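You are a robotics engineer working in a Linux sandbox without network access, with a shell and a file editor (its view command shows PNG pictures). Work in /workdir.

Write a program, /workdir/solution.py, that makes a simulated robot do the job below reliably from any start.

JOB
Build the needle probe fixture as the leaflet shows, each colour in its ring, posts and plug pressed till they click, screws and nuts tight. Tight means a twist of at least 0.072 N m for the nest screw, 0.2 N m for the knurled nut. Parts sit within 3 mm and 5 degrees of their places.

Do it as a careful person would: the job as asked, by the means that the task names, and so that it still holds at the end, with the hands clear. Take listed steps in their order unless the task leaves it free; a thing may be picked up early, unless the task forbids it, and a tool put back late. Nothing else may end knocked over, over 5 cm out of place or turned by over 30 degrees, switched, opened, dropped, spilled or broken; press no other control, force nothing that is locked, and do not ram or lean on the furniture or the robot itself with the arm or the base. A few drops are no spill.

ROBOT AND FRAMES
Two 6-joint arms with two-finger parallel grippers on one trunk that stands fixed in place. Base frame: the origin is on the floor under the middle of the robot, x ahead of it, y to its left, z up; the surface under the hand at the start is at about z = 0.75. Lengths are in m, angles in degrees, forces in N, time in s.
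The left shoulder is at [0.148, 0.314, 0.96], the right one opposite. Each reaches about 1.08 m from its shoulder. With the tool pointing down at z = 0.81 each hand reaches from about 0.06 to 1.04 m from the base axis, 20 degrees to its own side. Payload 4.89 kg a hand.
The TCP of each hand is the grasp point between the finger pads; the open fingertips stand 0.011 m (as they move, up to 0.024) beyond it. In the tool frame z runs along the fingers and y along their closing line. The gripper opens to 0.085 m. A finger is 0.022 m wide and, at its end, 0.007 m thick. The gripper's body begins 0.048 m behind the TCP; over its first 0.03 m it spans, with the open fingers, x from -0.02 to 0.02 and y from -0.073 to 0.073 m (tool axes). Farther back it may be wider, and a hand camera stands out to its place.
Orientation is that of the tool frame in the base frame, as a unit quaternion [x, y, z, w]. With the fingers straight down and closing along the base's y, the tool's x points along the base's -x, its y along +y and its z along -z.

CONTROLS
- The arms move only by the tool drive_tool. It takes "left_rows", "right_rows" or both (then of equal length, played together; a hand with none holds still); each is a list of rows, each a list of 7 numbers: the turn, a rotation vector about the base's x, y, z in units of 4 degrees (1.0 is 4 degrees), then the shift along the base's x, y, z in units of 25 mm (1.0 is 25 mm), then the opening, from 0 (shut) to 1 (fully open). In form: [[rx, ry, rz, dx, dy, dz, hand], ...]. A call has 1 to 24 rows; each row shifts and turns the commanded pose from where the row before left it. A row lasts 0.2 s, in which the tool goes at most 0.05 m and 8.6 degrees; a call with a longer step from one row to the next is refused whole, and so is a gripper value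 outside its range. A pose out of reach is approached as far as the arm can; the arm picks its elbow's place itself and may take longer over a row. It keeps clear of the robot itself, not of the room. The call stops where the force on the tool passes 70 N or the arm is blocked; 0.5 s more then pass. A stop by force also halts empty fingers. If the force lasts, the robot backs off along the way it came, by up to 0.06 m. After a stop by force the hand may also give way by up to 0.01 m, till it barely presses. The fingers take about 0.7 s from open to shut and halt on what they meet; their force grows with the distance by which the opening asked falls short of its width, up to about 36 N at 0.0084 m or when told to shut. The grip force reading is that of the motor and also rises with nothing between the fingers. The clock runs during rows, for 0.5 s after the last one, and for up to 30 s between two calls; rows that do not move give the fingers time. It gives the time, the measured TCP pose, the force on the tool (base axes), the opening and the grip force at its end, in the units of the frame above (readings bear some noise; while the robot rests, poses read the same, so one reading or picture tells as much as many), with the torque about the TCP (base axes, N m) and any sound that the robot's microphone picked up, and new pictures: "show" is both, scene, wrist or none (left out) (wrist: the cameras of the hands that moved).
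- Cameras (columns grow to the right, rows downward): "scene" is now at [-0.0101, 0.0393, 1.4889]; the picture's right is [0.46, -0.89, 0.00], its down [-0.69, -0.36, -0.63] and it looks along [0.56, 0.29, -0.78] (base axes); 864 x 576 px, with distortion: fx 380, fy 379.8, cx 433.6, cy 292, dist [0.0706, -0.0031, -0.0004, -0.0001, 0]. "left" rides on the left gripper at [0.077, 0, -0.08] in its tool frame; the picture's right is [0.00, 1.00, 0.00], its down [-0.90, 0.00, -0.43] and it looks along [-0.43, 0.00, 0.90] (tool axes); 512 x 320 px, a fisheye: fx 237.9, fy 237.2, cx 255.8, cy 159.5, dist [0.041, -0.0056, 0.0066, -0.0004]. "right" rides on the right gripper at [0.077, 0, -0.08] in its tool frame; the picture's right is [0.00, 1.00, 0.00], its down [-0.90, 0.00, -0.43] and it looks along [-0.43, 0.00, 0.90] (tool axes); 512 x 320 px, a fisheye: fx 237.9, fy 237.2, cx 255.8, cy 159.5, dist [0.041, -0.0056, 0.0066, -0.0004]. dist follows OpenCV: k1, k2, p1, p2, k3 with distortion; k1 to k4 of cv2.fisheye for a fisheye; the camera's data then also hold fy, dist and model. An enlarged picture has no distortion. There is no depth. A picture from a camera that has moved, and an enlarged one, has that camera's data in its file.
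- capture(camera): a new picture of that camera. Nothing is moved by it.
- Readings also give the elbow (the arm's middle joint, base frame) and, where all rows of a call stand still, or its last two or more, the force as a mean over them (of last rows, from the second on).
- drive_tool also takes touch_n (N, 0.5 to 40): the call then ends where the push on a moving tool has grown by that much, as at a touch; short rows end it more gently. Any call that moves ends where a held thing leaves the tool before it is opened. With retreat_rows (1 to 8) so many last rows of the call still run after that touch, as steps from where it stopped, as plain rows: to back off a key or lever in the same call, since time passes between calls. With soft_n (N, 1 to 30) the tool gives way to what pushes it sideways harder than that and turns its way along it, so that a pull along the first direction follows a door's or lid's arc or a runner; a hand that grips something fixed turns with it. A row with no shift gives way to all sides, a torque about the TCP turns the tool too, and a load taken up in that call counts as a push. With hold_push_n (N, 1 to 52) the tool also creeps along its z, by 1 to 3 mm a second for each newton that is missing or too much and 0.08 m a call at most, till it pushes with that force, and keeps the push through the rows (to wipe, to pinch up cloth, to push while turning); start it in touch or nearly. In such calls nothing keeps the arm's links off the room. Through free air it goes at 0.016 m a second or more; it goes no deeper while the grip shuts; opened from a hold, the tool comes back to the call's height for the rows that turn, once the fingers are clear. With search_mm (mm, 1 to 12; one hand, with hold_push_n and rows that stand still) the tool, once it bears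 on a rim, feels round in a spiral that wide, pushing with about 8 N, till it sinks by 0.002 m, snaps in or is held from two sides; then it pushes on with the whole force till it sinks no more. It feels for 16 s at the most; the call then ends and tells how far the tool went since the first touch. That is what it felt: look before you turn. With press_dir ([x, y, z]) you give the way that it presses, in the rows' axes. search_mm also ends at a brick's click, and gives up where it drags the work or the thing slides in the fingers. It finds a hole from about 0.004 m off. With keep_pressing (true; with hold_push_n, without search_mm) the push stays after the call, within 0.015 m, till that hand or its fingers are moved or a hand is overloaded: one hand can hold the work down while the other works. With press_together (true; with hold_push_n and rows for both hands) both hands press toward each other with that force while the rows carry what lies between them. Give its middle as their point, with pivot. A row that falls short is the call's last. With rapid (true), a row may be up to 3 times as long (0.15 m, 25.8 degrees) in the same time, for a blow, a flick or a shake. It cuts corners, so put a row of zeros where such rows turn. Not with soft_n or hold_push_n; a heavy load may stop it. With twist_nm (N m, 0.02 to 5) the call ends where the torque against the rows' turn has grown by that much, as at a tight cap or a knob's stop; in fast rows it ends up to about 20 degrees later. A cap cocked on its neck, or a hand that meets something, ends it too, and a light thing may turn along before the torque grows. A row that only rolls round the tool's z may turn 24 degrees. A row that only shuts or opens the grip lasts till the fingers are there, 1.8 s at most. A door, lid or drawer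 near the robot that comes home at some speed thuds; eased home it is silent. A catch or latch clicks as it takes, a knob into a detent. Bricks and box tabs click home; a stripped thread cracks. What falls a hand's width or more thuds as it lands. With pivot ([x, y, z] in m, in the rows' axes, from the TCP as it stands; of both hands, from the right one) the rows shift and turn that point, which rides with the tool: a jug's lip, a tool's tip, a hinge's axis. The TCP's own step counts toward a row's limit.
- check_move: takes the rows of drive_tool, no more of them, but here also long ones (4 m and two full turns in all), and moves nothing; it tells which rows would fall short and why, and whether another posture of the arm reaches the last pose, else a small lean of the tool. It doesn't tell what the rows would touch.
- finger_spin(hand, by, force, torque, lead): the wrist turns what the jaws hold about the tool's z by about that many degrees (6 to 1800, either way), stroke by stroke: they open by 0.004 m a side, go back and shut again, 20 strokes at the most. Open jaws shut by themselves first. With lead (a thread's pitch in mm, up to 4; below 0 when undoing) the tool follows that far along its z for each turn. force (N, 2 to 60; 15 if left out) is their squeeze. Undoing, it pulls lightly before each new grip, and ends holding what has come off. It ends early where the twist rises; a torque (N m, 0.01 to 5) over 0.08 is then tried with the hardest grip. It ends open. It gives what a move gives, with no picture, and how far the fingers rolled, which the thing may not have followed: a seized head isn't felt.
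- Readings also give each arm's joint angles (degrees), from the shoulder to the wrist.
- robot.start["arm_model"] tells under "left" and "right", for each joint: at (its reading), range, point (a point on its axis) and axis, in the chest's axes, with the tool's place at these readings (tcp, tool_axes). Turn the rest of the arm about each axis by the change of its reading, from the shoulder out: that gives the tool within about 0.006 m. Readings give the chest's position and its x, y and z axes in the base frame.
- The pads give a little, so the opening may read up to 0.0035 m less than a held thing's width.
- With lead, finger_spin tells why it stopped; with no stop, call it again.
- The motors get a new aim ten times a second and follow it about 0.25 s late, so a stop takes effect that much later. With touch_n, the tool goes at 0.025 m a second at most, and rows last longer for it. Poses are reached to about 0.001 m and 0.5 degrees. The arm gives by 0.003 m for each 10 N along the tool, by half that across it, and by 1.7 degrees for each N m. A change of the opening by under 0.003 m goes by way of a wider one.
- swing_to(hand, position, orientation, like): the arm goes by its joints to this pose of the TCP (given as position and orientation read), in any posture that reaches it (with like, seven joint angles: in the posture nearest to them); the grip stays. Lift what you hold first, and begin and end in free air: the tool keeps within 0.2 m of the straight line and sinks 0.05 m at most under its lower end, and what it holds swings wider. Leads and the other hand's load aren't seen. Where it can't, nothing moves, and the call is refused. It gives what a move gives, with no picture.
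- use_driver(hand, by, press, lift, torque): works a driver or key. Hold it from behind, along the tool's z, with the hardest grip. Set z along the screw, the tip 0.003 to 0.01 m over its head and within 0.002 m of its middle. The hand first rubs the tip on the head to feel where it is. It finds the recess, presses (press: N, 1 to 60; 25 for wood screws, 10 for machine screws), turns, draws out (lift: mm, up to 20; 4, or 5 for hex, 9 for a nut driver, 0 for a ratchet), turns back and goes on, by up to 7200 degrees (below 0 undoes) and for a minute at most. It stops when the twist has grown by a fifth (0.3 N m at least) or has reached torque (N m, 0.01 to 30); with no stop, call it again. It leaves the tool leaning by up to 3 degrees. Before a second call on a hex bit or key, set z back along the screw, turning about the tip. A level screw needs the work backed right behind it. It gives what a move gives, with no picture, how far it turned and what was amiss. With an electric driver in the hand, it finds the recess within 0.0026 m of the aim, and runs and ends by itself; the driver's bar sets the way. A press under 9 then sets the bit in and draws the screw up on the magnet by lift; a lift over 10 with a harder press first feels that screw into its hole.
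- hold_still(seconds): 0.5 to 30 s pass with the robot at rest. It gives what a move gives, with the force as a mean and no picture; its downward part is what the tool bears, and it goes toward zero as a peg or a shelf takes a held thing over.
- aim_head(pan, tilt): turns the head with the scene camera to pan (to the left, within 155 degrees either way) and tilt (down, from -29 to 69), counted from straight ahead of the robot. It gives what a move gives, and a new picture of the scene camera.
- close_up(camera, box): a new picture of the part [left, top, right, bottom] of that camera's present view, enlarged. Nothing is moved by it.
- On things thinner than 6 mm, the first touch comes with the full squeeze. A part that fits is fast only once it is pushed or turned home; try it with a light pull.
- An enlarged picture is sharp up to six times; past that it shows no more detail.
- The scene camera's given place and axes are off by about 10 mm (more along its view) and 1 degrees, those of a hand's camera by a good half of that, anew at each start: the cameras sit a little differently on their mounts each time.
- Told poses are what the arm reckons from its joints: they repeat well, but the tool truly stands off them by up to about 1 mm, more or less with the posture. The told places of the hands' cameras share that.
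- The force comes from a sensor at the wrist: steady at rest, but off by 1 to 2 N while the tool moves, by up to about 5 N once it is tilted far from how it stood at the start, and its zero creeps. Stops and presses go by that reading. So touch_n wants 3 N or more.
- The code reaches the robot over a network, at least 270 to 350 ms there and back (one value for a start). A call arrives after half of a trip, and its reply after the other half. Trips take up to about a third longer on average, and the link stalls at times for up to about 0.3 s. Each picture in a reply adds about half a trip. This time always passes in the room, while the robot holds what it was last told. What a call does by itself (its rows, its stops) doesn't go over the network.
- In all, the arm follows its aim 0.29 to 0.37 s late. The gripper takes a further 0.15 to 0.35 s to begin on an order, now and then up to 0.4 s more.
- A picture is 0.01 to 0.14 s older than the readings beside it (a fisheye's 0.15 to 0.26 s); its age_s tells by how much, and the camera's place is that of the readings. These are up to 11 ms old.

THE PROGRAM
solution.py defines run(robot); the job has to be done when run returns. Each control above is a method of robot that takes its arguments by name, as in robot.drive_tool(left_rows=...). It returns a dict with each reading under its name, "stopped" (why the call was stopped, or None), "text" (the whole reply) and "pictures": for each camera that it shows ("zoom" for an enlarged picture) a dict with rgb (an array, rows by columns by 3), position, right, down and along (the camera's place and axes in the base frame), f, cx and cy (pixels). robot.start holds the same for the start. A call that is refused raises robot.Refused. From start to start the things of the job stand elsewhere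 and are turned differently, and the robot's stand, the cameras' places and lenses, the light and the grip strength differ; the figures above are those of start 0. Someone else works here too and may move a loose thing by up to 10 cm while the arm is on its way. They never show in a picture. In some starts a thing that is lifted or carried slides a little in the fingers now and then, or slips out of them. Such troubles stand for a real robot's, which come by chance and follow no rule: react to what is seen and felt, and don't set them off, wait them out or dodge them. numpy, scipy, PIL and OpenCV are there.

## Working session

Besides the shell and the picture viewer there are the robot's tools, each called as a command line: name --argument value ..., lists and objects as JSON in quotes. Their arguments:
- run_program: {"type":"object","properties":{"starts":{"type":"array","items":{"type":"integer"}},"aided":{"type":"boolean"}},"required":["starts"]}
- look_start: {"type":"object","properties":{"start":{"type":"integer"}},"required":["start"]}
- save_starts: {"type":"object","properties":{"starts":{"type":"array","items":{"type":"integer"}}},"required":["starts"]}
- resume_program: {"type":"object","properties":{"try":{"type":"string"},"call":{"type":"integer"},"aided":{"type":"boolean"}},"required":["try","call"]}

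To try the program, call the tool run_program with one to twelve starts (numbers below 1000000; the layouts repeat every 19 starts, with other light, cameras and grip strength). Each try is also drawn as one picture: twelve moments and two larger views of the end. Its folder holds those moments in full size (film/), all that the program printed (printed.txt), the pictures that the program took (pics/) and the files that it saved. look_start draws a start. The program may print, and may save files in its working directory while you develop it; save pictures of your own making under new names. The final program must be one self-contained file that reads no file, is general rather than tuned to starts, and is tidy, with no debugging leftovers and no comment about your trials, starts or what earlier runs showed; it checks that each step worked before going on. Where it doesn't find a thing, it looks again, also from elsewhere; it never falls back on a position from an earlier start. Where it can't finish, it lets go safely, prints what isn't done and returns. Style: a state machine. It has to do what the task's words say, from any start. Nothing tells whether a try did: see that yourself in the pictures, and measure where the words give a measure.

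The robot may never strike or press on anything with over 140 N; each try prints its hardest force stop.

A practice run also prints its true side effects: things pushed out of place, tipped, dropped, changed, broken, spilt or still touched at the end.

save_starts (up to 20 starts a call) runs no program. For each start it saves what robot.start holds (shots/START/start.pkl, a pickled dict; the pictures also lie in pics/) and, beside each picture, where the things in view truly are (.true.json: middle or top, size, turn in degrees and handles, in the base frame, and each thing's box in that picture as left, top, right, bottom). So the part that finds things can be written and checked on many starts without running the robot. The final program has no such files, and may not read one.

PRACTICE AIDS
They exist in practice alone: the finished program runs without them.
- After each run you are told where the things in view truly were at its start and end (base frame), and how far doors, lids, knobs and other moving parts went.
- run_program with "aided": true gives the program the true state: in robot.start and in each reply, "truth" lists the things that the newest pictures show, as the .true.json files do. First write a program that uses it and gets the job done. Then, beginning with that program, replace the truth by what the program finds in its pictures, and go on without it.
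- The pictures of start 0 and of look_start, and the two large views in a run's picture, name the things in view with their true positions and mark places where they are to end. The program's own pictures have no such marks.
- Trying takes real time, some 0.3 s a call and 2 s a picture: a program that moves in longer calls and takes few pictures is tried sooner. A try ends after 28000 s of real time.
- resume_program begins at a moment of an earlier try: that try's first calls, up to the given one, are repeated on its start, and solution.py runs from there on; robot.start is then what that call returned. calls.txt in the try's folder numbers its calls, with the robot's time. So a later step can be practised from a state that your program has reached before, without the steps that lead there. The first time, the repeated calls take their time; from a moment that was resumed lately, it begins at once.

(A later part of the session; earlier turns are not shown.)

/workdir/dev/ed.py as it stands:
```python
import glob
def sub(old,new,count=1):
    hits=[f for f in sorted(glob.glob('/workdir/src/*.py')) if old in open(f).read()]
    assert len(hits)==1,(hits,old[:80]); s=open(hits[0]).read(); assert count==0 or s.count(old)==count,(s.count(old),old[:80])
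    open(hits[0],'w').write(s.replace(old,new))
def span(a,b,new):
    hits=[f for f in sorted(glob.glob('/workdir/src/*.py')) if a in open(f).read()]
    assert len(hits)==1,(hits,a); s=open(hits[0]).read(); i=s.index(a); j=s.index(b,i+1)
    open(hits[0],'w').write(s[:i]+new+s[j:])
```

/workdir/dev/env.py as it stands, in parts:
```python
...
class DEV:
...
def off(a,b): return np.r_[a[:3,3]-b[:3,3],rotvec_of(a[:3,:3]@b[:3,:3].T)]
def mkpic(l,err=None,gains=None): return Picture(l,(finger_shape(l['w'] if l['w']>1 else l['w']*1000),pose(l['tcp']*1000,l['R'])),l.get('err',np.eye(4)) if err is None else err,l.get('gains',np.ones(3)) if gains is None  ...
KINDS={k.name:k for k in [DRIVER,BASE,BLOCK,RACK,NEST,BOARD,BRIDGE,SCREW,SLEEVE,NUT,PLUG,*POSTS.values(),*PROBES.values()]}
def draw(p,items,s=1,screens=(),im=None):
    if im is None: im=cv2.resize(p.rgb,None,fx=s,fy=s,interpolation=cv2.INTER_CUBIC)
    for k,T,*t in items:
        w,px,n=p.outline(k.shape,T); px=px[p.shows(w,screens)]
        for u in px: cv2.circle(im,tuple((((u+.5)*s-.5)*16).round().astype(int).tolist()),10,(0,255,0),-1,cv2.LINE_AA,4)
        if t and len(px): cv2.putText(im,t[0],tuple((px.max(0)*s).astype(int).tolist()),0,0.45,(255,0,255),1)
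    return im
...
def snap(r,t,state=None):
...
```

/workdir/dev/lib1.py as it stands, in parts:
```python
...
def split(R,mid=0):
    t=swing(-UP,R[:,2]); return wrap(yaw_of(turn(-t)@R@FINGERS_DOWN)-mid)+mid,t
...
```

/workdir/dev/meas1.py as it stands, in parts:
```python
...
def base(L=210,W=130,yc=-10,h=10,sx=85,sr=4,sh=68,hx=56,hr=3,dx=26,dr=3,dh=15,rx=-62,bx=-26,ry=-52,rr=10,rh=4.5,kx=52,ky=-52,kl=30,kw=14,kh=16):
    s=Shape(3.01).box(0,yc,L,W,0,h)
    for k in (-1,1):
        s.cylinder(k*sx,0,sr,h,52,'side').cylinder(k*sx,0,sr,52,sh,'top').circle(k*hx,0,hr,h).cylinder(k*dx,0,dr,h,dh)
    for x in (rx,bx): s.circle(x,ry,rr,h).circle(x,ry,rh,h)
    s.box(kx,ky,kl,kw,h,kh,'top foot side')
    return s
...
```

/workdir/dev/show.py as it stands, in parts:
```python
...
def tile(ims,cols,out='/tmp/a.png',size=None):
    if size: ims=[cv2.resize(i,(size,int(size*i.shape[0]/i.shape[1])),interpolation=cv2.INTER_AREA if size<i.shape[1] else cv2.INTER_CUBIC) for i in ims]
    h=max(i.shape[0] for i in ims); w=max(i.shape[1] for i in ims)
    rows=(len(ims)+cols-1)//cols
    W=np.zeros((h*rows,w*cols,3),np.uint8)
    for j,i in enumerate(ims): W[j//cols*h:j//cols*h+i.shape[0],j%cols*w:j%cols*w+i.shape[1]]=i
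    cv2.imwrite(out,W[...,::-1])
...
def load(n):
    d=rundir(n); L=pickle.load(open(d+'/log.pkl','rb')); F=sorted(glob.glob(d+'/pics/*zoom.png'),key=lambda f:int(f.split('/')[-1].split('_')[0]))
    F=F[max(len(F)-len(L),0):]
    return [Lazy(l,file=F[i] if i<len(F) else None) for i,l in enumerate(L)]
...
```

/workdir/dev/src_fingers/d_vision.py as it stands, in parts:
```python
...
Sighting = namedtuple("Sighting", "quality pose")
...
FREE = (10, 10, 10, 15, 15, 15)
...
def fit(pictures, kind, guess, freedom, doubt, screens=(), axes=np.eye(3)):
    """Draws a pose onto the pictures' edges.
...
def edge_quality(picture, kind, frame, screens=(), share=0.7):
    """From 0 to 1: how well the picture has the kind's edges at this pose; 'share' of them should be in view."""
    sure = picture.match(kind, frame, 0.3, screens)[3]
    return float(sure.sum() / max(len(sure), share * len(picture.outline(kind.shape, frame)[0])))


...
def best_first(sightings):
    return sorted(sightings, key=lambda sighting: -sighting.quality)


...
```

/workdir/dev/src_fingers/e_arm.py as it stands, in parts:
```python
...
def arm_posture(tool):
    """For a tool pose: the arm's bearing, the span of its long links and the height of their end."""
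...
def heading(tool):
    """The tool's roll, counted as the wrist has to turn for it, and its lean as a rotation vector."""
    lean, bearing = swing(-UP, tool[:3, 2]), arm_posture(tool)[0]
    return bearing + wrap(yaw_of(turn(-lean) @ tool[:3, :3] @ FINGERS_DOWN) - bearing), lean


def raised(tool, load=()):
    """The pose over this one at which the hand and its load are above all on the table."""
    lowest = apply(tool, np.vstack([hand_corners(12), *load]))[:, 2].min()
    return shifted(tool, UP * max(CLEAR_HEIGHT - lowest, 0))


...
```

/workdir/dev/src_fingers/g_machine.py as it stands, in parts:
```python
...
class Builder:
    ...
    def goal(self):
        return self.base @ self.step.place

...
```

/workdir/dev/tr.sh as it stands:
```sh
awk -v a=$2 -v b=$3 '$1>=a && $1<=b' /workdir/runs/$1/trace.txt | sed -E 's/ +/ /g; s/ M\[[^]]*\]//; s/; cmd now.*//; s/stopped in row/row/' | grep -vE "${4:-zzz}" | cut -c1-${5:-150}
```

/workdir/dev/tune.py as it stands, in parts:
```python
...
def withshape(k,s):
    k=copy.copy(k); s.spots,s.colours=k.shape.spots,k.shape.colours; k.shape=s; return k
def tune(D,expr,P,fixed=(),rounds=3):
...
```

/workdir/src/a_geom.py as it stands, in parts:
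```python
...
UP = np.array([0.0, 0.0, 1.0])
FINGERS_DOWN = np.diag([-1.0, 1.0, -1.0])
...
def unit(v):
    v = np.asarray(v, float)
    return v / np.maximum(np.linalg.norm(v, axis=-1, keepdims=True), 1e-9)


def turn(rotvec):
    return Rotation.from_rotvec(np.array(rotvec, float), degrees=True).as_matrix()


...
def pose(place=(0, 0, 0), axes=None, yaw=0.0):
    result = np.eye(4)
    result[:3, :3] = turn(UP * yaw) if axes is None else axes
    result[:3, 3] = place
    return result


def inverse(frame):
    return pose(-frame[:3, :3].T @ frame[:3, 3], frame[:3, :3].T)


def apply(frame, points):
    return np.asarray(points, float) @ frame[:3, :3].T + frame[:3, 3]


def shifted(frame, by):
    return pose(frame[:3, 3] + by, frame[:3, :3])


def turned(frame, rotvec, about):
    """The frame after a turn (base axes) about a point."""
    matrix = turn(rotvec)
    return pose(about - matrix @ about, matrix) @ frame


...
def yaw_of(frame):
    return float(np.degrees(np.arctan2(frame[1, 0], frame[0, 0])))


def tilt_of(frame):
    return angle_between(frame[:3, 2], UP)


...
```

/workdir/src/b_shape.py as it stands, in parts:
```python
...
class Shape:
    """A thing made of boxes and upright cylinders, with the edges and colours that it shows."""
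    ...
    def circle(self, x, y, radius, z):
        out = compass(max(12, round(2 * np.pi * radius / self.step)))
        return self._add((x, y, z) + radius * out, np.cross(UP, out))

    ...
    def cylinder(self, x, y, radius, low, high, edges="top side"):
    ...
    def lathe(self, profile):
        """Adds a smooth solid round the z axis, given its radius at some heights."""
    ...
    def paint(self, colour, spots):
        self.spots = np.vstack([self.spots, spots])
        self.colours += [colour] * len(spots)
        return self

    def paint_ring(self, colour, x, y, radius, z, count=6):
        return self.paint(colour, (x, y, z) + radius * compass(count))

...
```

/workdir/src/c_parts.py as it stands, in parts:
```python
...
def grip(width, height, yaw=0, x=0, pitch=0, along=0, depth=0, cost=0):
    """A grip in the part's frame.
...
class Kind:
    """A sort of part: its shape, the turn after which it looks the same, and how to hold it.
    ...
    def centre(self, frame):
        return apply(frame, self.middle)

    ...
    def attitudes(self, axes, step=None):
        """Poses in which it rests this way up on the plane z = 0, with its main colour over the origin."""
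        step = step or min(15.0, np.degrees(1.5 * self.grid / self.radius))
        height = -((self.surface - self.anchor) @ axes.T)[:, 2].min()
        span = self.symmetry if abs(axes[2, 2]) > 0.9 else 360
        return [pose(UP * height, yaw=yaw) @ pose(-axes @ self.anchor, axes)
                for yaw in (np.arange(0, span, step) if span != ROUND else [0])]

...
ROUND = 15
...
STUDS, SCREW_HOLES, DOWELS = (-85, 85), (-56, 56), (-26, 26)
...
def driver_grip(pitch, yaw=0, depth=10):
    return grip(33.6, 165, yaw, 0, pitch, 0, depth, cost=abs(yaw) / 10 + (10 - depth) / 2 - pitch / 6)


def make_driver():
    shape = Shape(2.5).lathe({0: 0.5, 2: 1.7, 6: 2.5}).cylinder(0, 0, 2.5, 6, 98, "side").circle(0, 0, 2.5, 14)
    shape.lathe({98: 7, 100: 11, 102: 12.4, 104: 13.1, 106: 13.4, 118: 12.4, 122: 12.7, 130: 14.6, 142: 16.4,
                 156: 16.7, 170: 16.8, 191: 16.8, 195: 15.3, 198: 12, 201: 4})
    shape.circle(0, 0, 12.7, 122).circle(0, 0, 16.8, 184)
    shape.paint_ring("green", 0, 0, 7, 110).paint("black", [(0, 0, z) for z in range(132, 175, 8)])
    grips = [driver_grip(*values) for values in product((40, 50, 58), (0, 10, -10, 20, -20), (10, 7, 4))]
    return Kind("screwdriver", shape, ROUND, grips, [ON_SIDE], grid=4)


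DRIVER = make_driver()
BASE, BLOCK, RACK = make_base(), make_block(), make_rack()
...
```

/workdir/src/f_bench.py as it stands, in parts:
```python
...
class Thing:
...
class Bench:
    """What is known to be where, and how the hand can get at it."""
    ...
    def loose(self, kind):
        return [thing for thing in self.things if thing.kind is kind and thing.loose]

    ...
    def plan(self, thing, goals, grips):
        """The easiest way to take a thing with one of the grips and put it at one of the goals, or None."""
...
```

View /tmp/a.png

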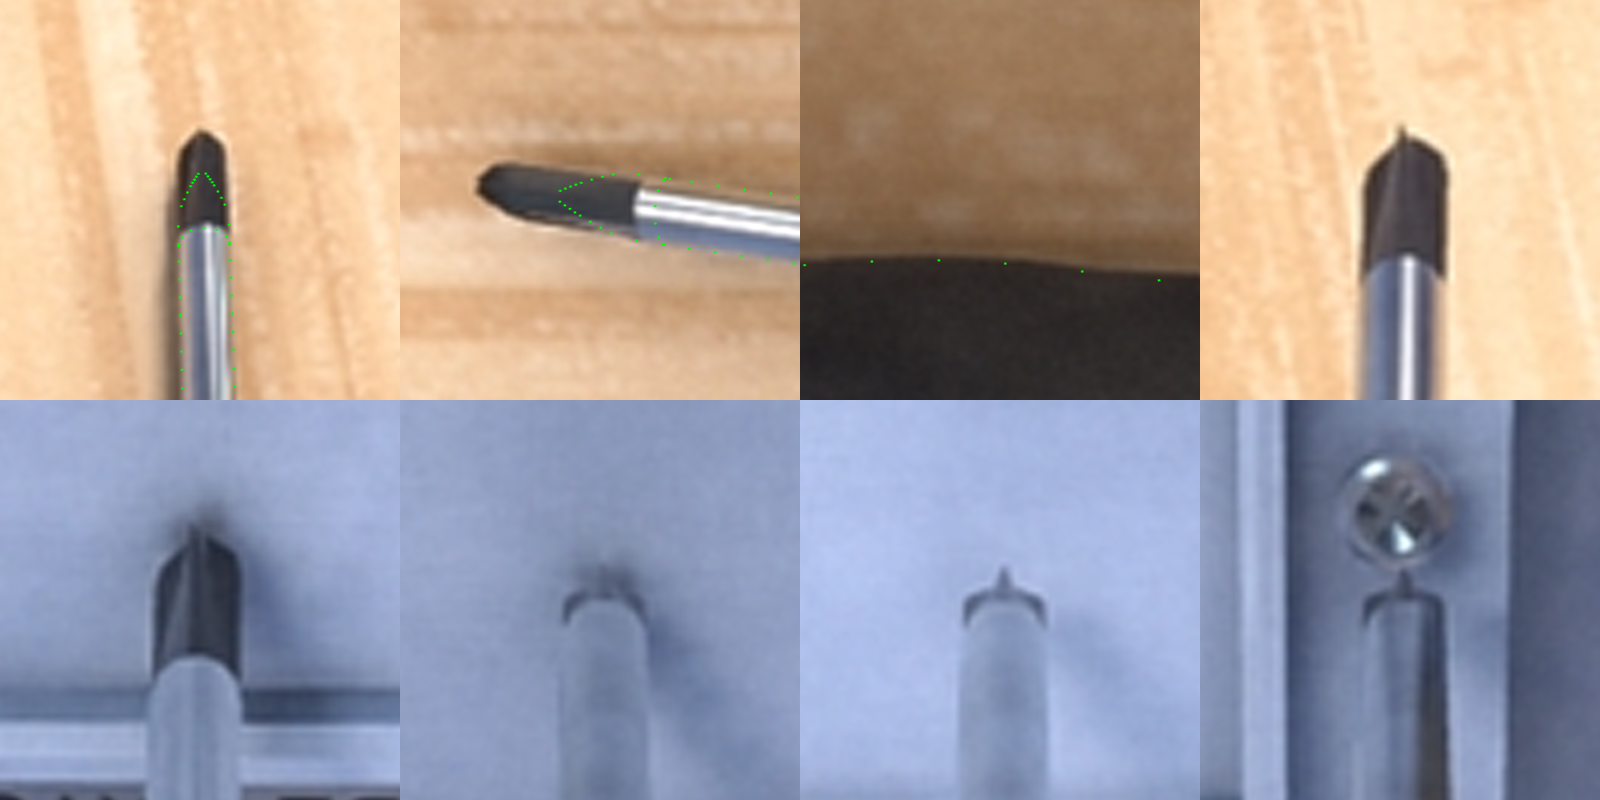

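```bash
cd /workdir/dev; cat > t1.py <<'EOF'
from tune import *
D=[]
def add(l,g,fr,t):
    tool=pose(l['tcp']*1000,l['R']); D.append(dict(t=t,p=mkpic(l),k=DRIVER,g=g,fr=fr,ax=np.c_[unit(np.cross(tool[:3,1],UP)),tool[:3,1],UP] if t!='lie' else np.eye(3),sc=[],tool=tool))
L=load('29_306'); M=load('30_306'); N=load('28_306')
b=snap('29_306',212); floor=b.base[2,3]+21; print('screw',b.goal[:3,3],'floor',floor)
P=dict(r0=2.6,rs=3,zb=15,zc=101.2,rc=13.4,rn=12.0,z1=125,r1=12.7,r2=14.35,r3=16.25,rh=16.64,z2=187,rb=16.74,ze=192.85,c1=2.4,c2=1,c3=.3)
ex='''Shape(2.5).lathe({0:.9,3:r0,15:2.9}).cylinder(0,0,rs,zb,zc,"side foot").lathe({zc:7,zc+2:rc-c1,zc+4:rc-c2,zc+6:rc-c3,zc+8:rc,z1-4:rn,z1:r1,z1+8:r2,z1+20:r3,z1+34:rh,z1+48:rh+.1,ze:rb,ze+4:15.3,ze+7:12,ze+10:4}).circle(0,0,r1,z1).circle(0,0,rb,z2)'''
k=withshape(DRIVER,eval(ex,globals(),P))
lie=fit([mkpic(l) for l in (L[0],N[0],N[1])],k,L[0]['pose'],FREE,2.5); print(lie[:3,3],tilt_of(lie))
for l in (L[0],N[0],N[1]): add(l,lie,(2,2,.2,.2,.2,1),'lie')
for i in (2,3): g=L[i]['guess']; add(L[i],shifted(g,UP*(floor-g[2,3])),(5,1,.01,1,10,1),f'h{i}')
G=inverse(pose(L[3]['tcp']*1000,L[3]['R']))@D[-1]['g']
for l,t in ((L[4],'h4'),(L[5],'h5'),(M[0],'d0'),(M[1],'d1'),(M[2],'d2'),(M[3],'d3')): add(l,pose(l['tcp']*1000,l['R'])@G,(5,1,.01,1,10,1),t)
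for d in D[3:]:
    tool=d['tool']; c=[]
    for a,x in product(range(-4,5,2),(-3,0,3)):
        g=shifted(turned(d['g'],tool[:3,1]*a,apply(tool,(0,0,13))),d['ax'][:,0]*x); g[2,3]=d['g'][2,3]
        T=fit([d['p']],k,g,d['fr'],1.6,axes=d['ax']); c.append(Sighting(edge_quality(d['p'],k,T),T))
    print(d['t'],[(round(s.quality,2),round(apply(inverse(tool),s.pose[:3,3])[0],1)) for s in best_first(c)[:9]].__repr__().replace('np.float64',''))
    d['g']=best_first(c)[0].pose
tune(D,ex,P,fixed=('t',))
for d in D: print(d['t'],d['T'][:3,3],apply(inverse(d['tool']),d['T'][:3,3]),round(tilt_of(d['T']),2),apply(inverse(d['T']),apply(d['tool'],(0,0,13))))
k=withshape(DRIVER,eval(ex,globals(),P))
tile([draw(D[i]['p'],[(k,D[i]['T'])]) for i in (0,3,5,7,9,10)],3)
EOF
time python3 t1.py
```

```text
screw [780.73 405.07 759.  ] floor 770.995074971468
[895.97  77.53 756.91] 86.83966922507598
h2 [(0.64, (121.0)), (0.64, (120.9)), (0.6, (124.8)), (0.6, (123.0)), (0.59, (126.5)), (0.59, (126.5)), (0.59, (126.5)), (0.59, (126.5)), (0.59, (126.5))]
h3 [(0.59, (-2.7)), (0.59, (-2.7)), (0.59, (-2.7)), (0.58, (-2.7)), (0.58, (-2.7)), (0.54, (-0.1)), (0.54, (0.1)), (0.53, (0.1)), (0.53, (0.1))]
h4 [(0.63, (-2.6)), (0.63, (-2.6)), (0.63, (-2.5)), (0.63, (-2.6)), (0.59, (-0.8)), (0.59, (-0.8)), (0.59, (-0.8)), (0.59, (-0.8)), (0.59, (-0.8))]
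h5 [(0.61, (-2.8)), (0.61, (-2.8)), (0.61, (-2.8)), (0.61, (-2.8)), (0.61, (-2.8)), (0.59, (-1.2)), (0.58, (-1.5)), (0.51, (1.1)), (0.5, (-7.0))]
d0 [(0.61, (-2.6)), (0.61, (-2.5)), (0.61, (-2.6)), (0.61, (-2.6)), (0.61, (-2.6)), (0.53, (2.9)), (0.53, (2.9)), (0.48, (4.9)), (0.46, (4.9))]
d1 [(0.63, (-0.7)), (0.63, (-0.7)), (0.63, (-0.7)), (0.63, (-0.7)), (0.58, (-4.5)), (0.58, (-4.5)), (0.58, (-4.5)), (0.53, (5.5)), (0.53, (5.5))]
d2 [(0.59, (-0.5)), (0.59, (-0.4)), (0.58, (-0.4)), (0.58, (-0.4)), (0.58, (-0.5)), (0.58, (-0.5)), (0.55, (2.7)), (0.55, (2.7)), (0.55, (2.7))]
d3 [(0.57, (-0.5)), (0.57, (-0.5)), (0.57, (-0.5)), (0.57, (-0.5)), (0.57, (-0.6)), (0.48, (5.6)), (0.47, (5.6)), (0.47, (5.6)), (0.47, (5.5))]
start 0.632
0.646 {'r0': 3.15, 'rs': 3, 'zb': 15, 'zc': 101.05, 'rc': 13.4, 'rn': 12.0, 'z1': 125.25, 'r1': 12.7, 'r2': 14.5, 'r3': 16.25, 'rh': 16.64, 'z2': 186.85, 'rb': 16.74, 'ze': 193.25, 'c1': 2.4, 'c2': 1, 'c3': 0.3}
0.658 {'r0': 3.15, 'rs': 3, 'zb': 15, 'zc': 100.99, 'rc': 13.55, 'rn': 12.0, 'z1': 125.46, 'r1': 12.76, 'r2': 14.56, 'r3': 16.25, 'rh': 16.64, 'z2': 186.7, 'rb': 16.74, 'ze': 193.4, 'c1': 2.4, 'c2': 1.15, 'c3': 0.3}
0.659 {'r0': 3.15, 'rs': 3, 'zb': 15, 'zc': 100.93, 'rc': 13.55, 'rn': 12.06, 'z1': 125.46, 'r1': 12.76, 'r2': 14.56, 'r3': 16.25, 'rh': 16.64, 'z2': 186.7, 'rb': 16.74, 'ze': 193.4, 'c1': 2.4, 'c2': 1.15, 'c3': 0.3}
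lie [896.02  77.96 756.97] [ 63.17  -4.89 196.95] 86.94 [-91.33  -1.46 171.78]
lie [895.71  77.02 757.  ] [  41.26 -100.88  147.21] 86.85 [-134.1     0.28  109.13]
lie [896.24  77.15 756.89] [  49.52 -151.25  128.38] 86.81 [-113.76   -6.42  160.18]
h2 [795.67 349.94 770.87] [120.99   2.57 133.11] 3.03 [ -5.51  -0.22 170.41]
h3 [786.54 349.01 770.82] [ -2.83   0.09 181.12] 2.34 [  2.34  -0.41 168.13]
h4 [783.47 348.41 782.21] [ -1.15  -0.32 181.09] 1.39 [  2.26  -0.2  168.08]
h5 [785.6  405.94 785.03] [ -2.88   0.23 180.89] 1.98 [  2.24  -0.75 167.9 ]
d0 [780.91 405.67 784.93] [ -2.59   0.36 180.88] 2.05 [  2.74  -0.5  167.88]
d1 [780.42 403.93 778.47] [ -0.71   0.74 180.84] 0.62 [  3.22  -0.31 167.81]
d2 [781.65 405.58 771.26] [ -0.5    0.51 180.97] 1.63 [  2.06  -0.63 167.96]
d3 [781.66 405.6  781.34] [ -0.58   0.17 180.89] 1.65 [  2.07  -0.33 167.88]
real	0m15.879s
user	0m15.765s
sys	0m0.146s
```

View /tmp/a.png

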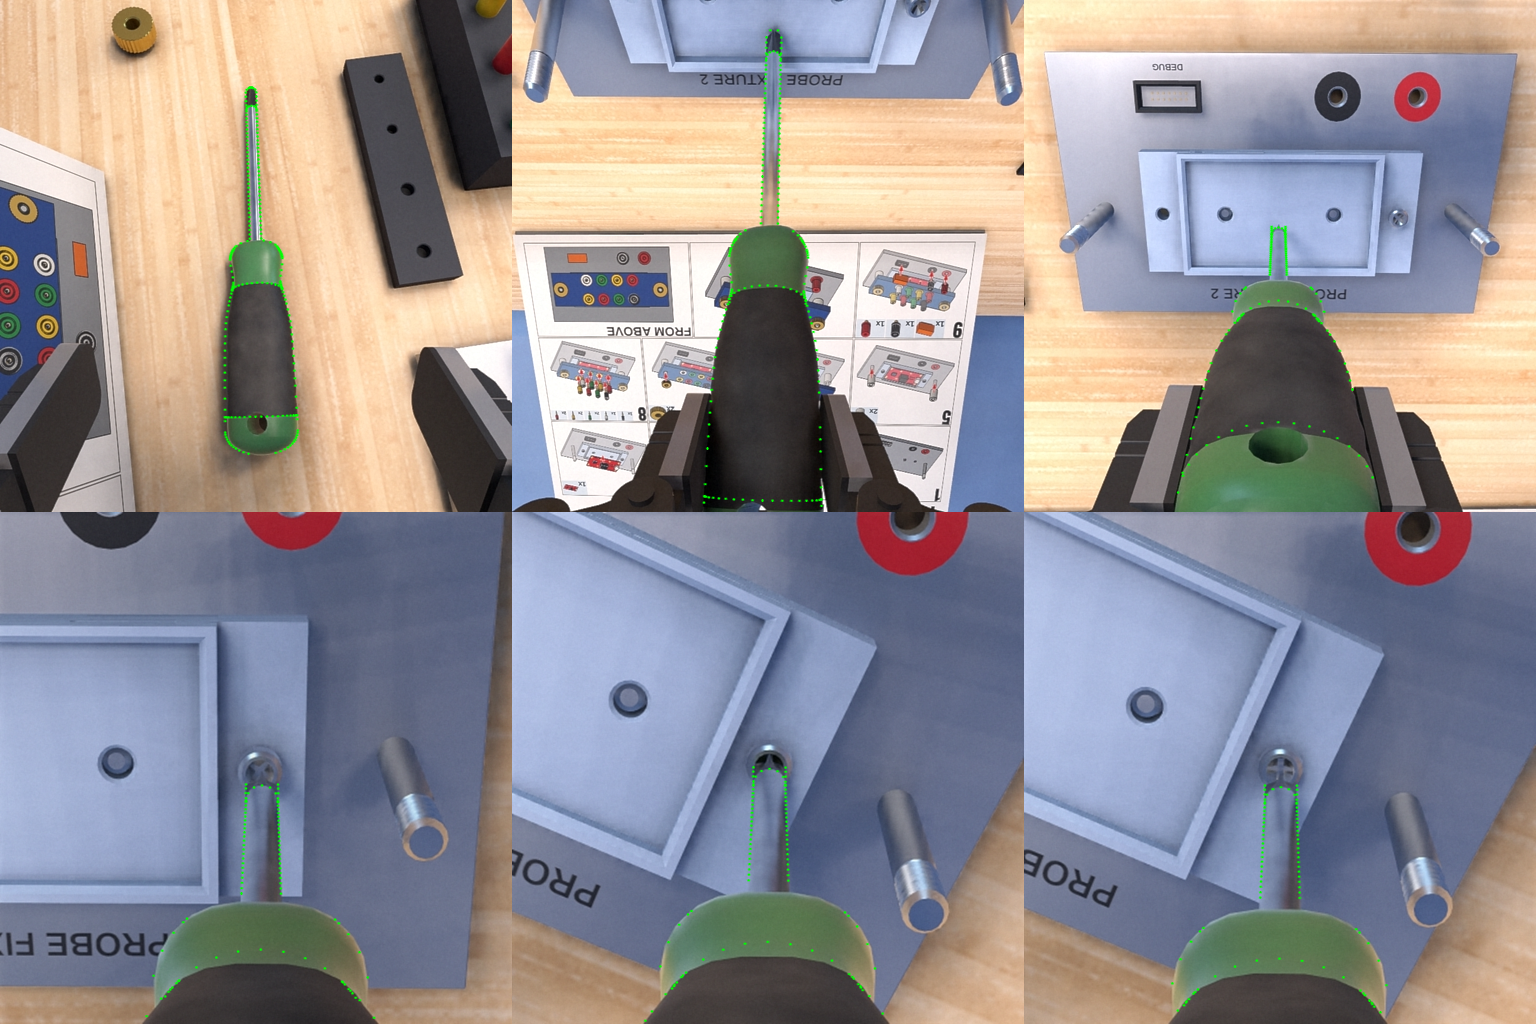

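```bash
cd /workdir/dev; cat > e1.py <<'EOF'
from ed import *
span('def make_driver():','DRIVER = make_driver()','''def make_driver():
    shape = Shape(2.5).lathe({0: 0.9, 3: 2.7, 15: 2.9}).cylinder(0, 0, 3, 15, 101, "side foot")
    shape.lathe({101: 7, 103: 11.1, 105: 12.4, 107: 13.2, 109: 13.5, 121: 12, 125.4: 12.7, 133.4: 14.5, 145: 16.25,
                 159: 16.65, 173: 16.75, 193.3: 16.75, 197.3: 15.3, 200.3: 12, 203.3: 4})
    shape.circle(0, 0, 12.7, 125.4).circle(0, 0, 16.75, 186.7)
    shape.paint_ring("green", 0, 0, 7, 113).paint("black", [(0, 0, z) for z in range(135, 178, 8)])
    grips = [driver_grip(*values) for values in product((40, 50, 58), (0, 10, -10, 20, -20), (10, 7, 4))]
    return Kind("screwdriver", shape, ROUND, grips, [(0, 87, 0)], grid=4)


''')
EOF
python3 e1.py; sh tr.sh 029_start306 176 213 zzz 170; cat > t2.py <<'EOF'
from tune import *
L=load('29_306'); M=load('30_306'); N=load('28_306')
lie=fit([mkpic(l) for l in (L[0],N[0],N[1])],DRIVER,L[0]['pose'],FREE,2.5)
b=snap('29_306',212); G=inverse(b.plan.tool)@lie
print(apply(inverse(G),(0,0,13)))
ims=[]
for l in L[1:3]:
    tool=pose(l['tcp']*1000,l['R']); p=mkpic(l); e=tool@G; print(e[:3,3],tilt_of(e),edge_quality(p,DRIVER,e))
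    T=fit([p],DRIVER,e,FREE,2); print(off(T,e),edge_quality(p,DRIVER,T),apply(inverse(T),apply(tool,(0,0,13))))
    ims+=[draw(p,[(DRIVER,e)],1.5)]
tile(ims,2)
EOF
python3 t2.py
```

```text
176 . [918.7 251.5 867.3] y81 l40 w85.3 g0.1 F[0.9, 1.6, 1.7] 
176 pic 0 TURN_SCREW screw
176 seen 0.53 [ 5.1 0.9 0. -0. 0. 2.2]
178 . [918.8 251.9 867. ] y81 l40 w85.3 g0.0 F[0.7, 0.7, 2.2] 
180 . [918.8 251.9 867. ] y81 l40 w47.1 g0.1 F[0.8, 1.3, 2.2] 
185 . [919.5 251.6 777.4] y81 l41 w47.1 g0.0 F[0.9, 1.1, 2.6] 
187 . [919.6 251.6 777.6] y81 l40 w33.5 g22.9 F[1.1, 1.1, 2.9] 
188 . [919.6 251.6 777.6] y81 l40 w33.5 g22.0 F[0.9, 1.2, 2.7] 
190 . [919.5 251.4 869.5] y81 l41 w33.5 g21.3 F[1.1, 1.0, 1.1] 
190 State.PLACE 33.50
190 pic 1 lifted
197 . [ 771.2 347.9 1015.8] y-0 l50 w33.5 g22.0 F[-0.7, -0.2, -0.2] 
202 . [771.3 348.4 949.1] y-0 l50 w33.5 g21.8 F[-1.4, 0.1, 1.0] row 21 : TOUCH
202 touch 5.10
202 pic 2 touch
207 . [781.9 348.2 951.9] y-0 l1 w31.9 g19.2 F[1.1, -0.1, 8.4] 
207 swivel 31.90 
207 pic 3 swivelled
209 . [781.6 348. 963.3] y-0 l0 w31.9 g18.5 F[0.4, -0.5, -1.0] 
209 pic 4 up
212 . [782. 405. 965.9] y-0 l0 w31.9 g18.9 F[-0.2, -0.7, 0.0] 
212 pic 5 over
212 TURN_SCREW screw Refused('null is not a number from 0 to 20') [782. 405. 965.9]
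212 RECOVER 1 screw
212 PUT_BACK 1 screw
212 put back screwdriver
[ -0.66  -1.49 167.61]
[896.87  77.07 850.15] 86.98500871320749 0.26083571648541687
[-1.84  2.08 -0.13  0.49 -0.02 -0.63] 0.4307158996086154 [  0.53  -1.74 165.8 ]
[792.4  342.52 773.6 ] 4.369608976118663 0.19553207407081205
[ 2.34  1.24  1.61  0.14 -1.87  0.09] 0.34066973430283365 [  2.33  -2.26 166.12]
```

View /tmp/a.png

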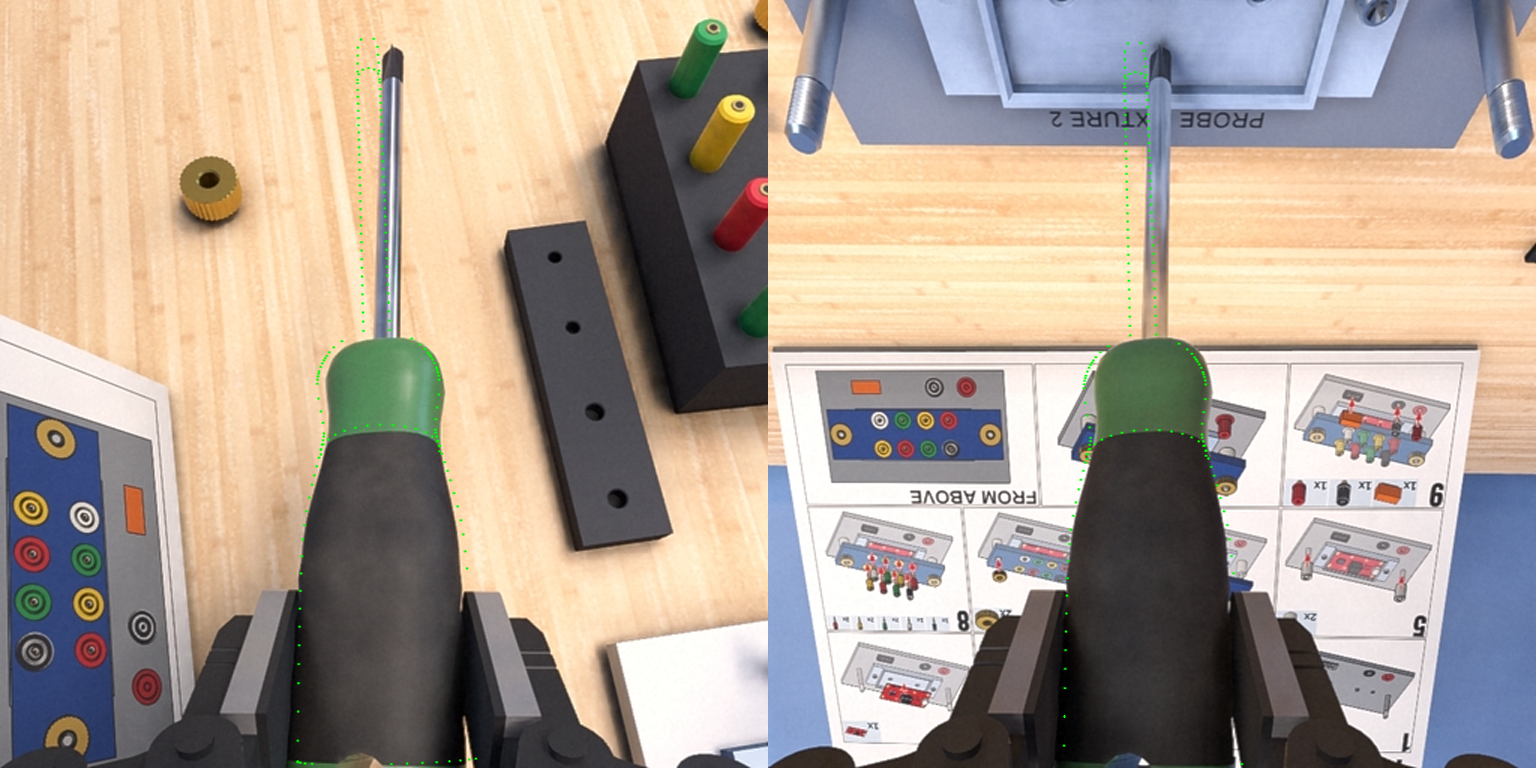

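```bash
cd /workdir/dev; cat surveys.py; grep -l stocks.pkl *.py; cat $(grep -l "dump.*stocks" *.py | head -1) | head -30; ls /workdir/shots | tr '\n' ' '; nproc
```

```text
from env import *
def surveys(all=False):
    seen=set()
    for d in sorted(glob.glob('/workdir/runs/0[1-9]*'))[::-1]:
        r=d.split('/')[-1].replace('start',''); lay=int(r.split('_')[1])%(10**6 if all else 19)
        if lay in seen: continue
        try: L=load(r); D=data(r); D['base']; assert L[7]['tag'].startswith('SURVEY')
        except Exception: continue
        seen.add(lay); P=[mkpic(L[i],D['err']) for i in range(8)]; g=white_balance(P)
        for p in P: p.balance(g)
        yield r,D,P
0 1 10 11 12 13 14 15 16 17 18 19 2 3 38 4 5 57 6 7 8 9 2
```

```bash
cd /workdir/dev; cat > t2.py <<'EOF'
from env import *
import json
S=pickle.load(open('/tmp/stocks.pkl','rb'))
k=list(S)[0] if isinstance(S,dict) else 0
print(type(S),len(S),type(S[k]),[type(x) for x in S[k]] if not isinstance(S[k],dict) else S[k].keys())
for n in range(19):
    out={}
    for f in glob.glob(f'/workdir/shots/{n}/pics/*.true.json'):
        J=json.load(open(f)); J=J if isinstance(J,list) else J.get('things',J)
        for t in J:
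            if 'driver' in t['name'] or 'base' in t['name'] or 'leaflet' in t['name']: out[t['name']]=(t.get('centre') or t.get('middle') or t.get('top'),t.get('yaw',t.get('turn')))
    print(n,out)
EOF
python3 t2.py
```

```text
<class 'dict'> 15 <class 'dict'> dict_keys(['base', 'bench', 'things'])
0 {}
1 {}
2 {}
3 {}
4 {}
5 {}
6 {}
7 {}
8 {}
9 {}
10 {}
11 {}
12 {}
13 {}
14 {}
15 {}
16 {}
17 {}
18 {}
```

```bash
cd /workdir/dev; cat > t2.py <<'EOF'
from env import *
S=pickle.load(open('/tmp/stocks.pkl','rb'))
DEV.quiet=True
for r,s in sorted(S.items(),key=lambda x:int(x[0].split('_')[1])%19):
    b=Bench(); vars(b).update(s['bench']); b.things=[Thing(KINDS[t[0]],t[1]) for t in s['things']]
    d=b.loose(DRIVER)[0]; y=yaw_of(d.pose[:,2:]); c=d.centre()
    d.pose=shifted(DRIVER.attitudes(turn(UP*y)@DRIVER.rests[0],360)[0],(c[0],c[1],b.table))
    p=b.plan(d,[s['base']@pose((0,0,21))],DRIVER.grips)
    sp=[arm_posture(pose(apply(s['base'],(x,0,181+z)),FINGERS_DOWN))[1] for x in SCREW_HOLES for z in (35,92)]
    tip=inverse(p.grip.tool)[:3,3]
    print(int(r.split('_')[1])%19,s['base'][:2,3].round(),round(yaw_of(s['base'])),'drv',c[:2].round(),round(y),'cost',round(p.cost,1),'slant',round(np.degrees(np.arctan2(tip[0],tip[2]-13))),round(p.opening),'roll',round(heading(p.tool)[0]),round(heading(p.goal@p.grip.tool)[0]),np.round(sp),round(arm_posture(raised(p.goal@p.grip.tool,apply(inverse(p.grip.tool),DRIVER.corners)))[1]),round(arm_posture(raised(p.tool))[1]))
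EOF
time python3 t2.py
```

```text
0 [679. 350.] -90 drv [836. 219.] 85 cost 13.5 slant 56 48 roll 82 5 [562. 589. 573. 600.] 348 653
1 [781. 350.] -90 drv [896. 317.] 85 cost 12.3 slant 58 48 roll 85 0 [657. 681. 667. 691.] 449 757
2 [781. 349.] -90 drv [909. 192.] 81 cost 9.4 slant 58 48 roll 81 0 [657. 680. 667. 690.] 449 781
3 [680. 350.] -90 drv [776. 276.] 89 cost 12.5 slant 39 48 roll 94 -5 [563. 591. 575. 602.] 403 664
4 [781. 351.] -90 drv [881. 244.] 84 cost 8.4 slant 40 48 roll 84 0 [657. 681. 667. 690.] 501 750
7 [729. 350.] -90 drv [849. 179.] 81 cost 8.4 slant 50 48 roll 81 0 [608. 634. 619. 644.] 418 725
9 [730. 349.] -90 drv [874. 250.] 83 cost 12.8 slant 56 48 roll 79 5 [610. 635. 621. 646.] 398 698
10 [681. 350.] -90 drv [786. 192.] 94 cost 9.7 slant 40 48 roll 94 0 [563. 591. 575. 602.] 406 606
11 [680. 350.] -90 drv [814. 185.] 70 cost 12.8 slant 56 48 roll 67 5 [564. 591. 575. 602.] 349 682
12 [680. 350.] -90 drv [802. 254.] 89 cost 8.1 slant 40 48 roll 89 0 [563. 590. 574. 601.] 406 648
13 [680. 350.] -90 drv [776. 217.] 87 cost 11.2 slant 40 41 roll 87 0 [563. 590. 575. 602.] 406 629
15 [680. 349.] -90 drv [789. 199.] 90 cost 8.4 slant 40 48 roll 90 0 [563. 591. 575. 602.] 406 628
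16 [680. 351.] -90 drv [819. 221.] 89 cost 14.1 slant 57 48 roll 89 0 [563. 590. 575. 601.] 346 663
17 [730. 349.] -90 drv [874. 184.] 77 cost 12.7 slant 56 48 roll 74 5 [609. 634. 620. 645.] 398 718
18 [679. 349.] -90 drv [771. 279.] 90 cost 12.6 slant 57 48 roll 90 0 [562. 589. 573. 600.] 345 614
real	0m21.942s
user	0m17.913s
sys	0m3.054s
```

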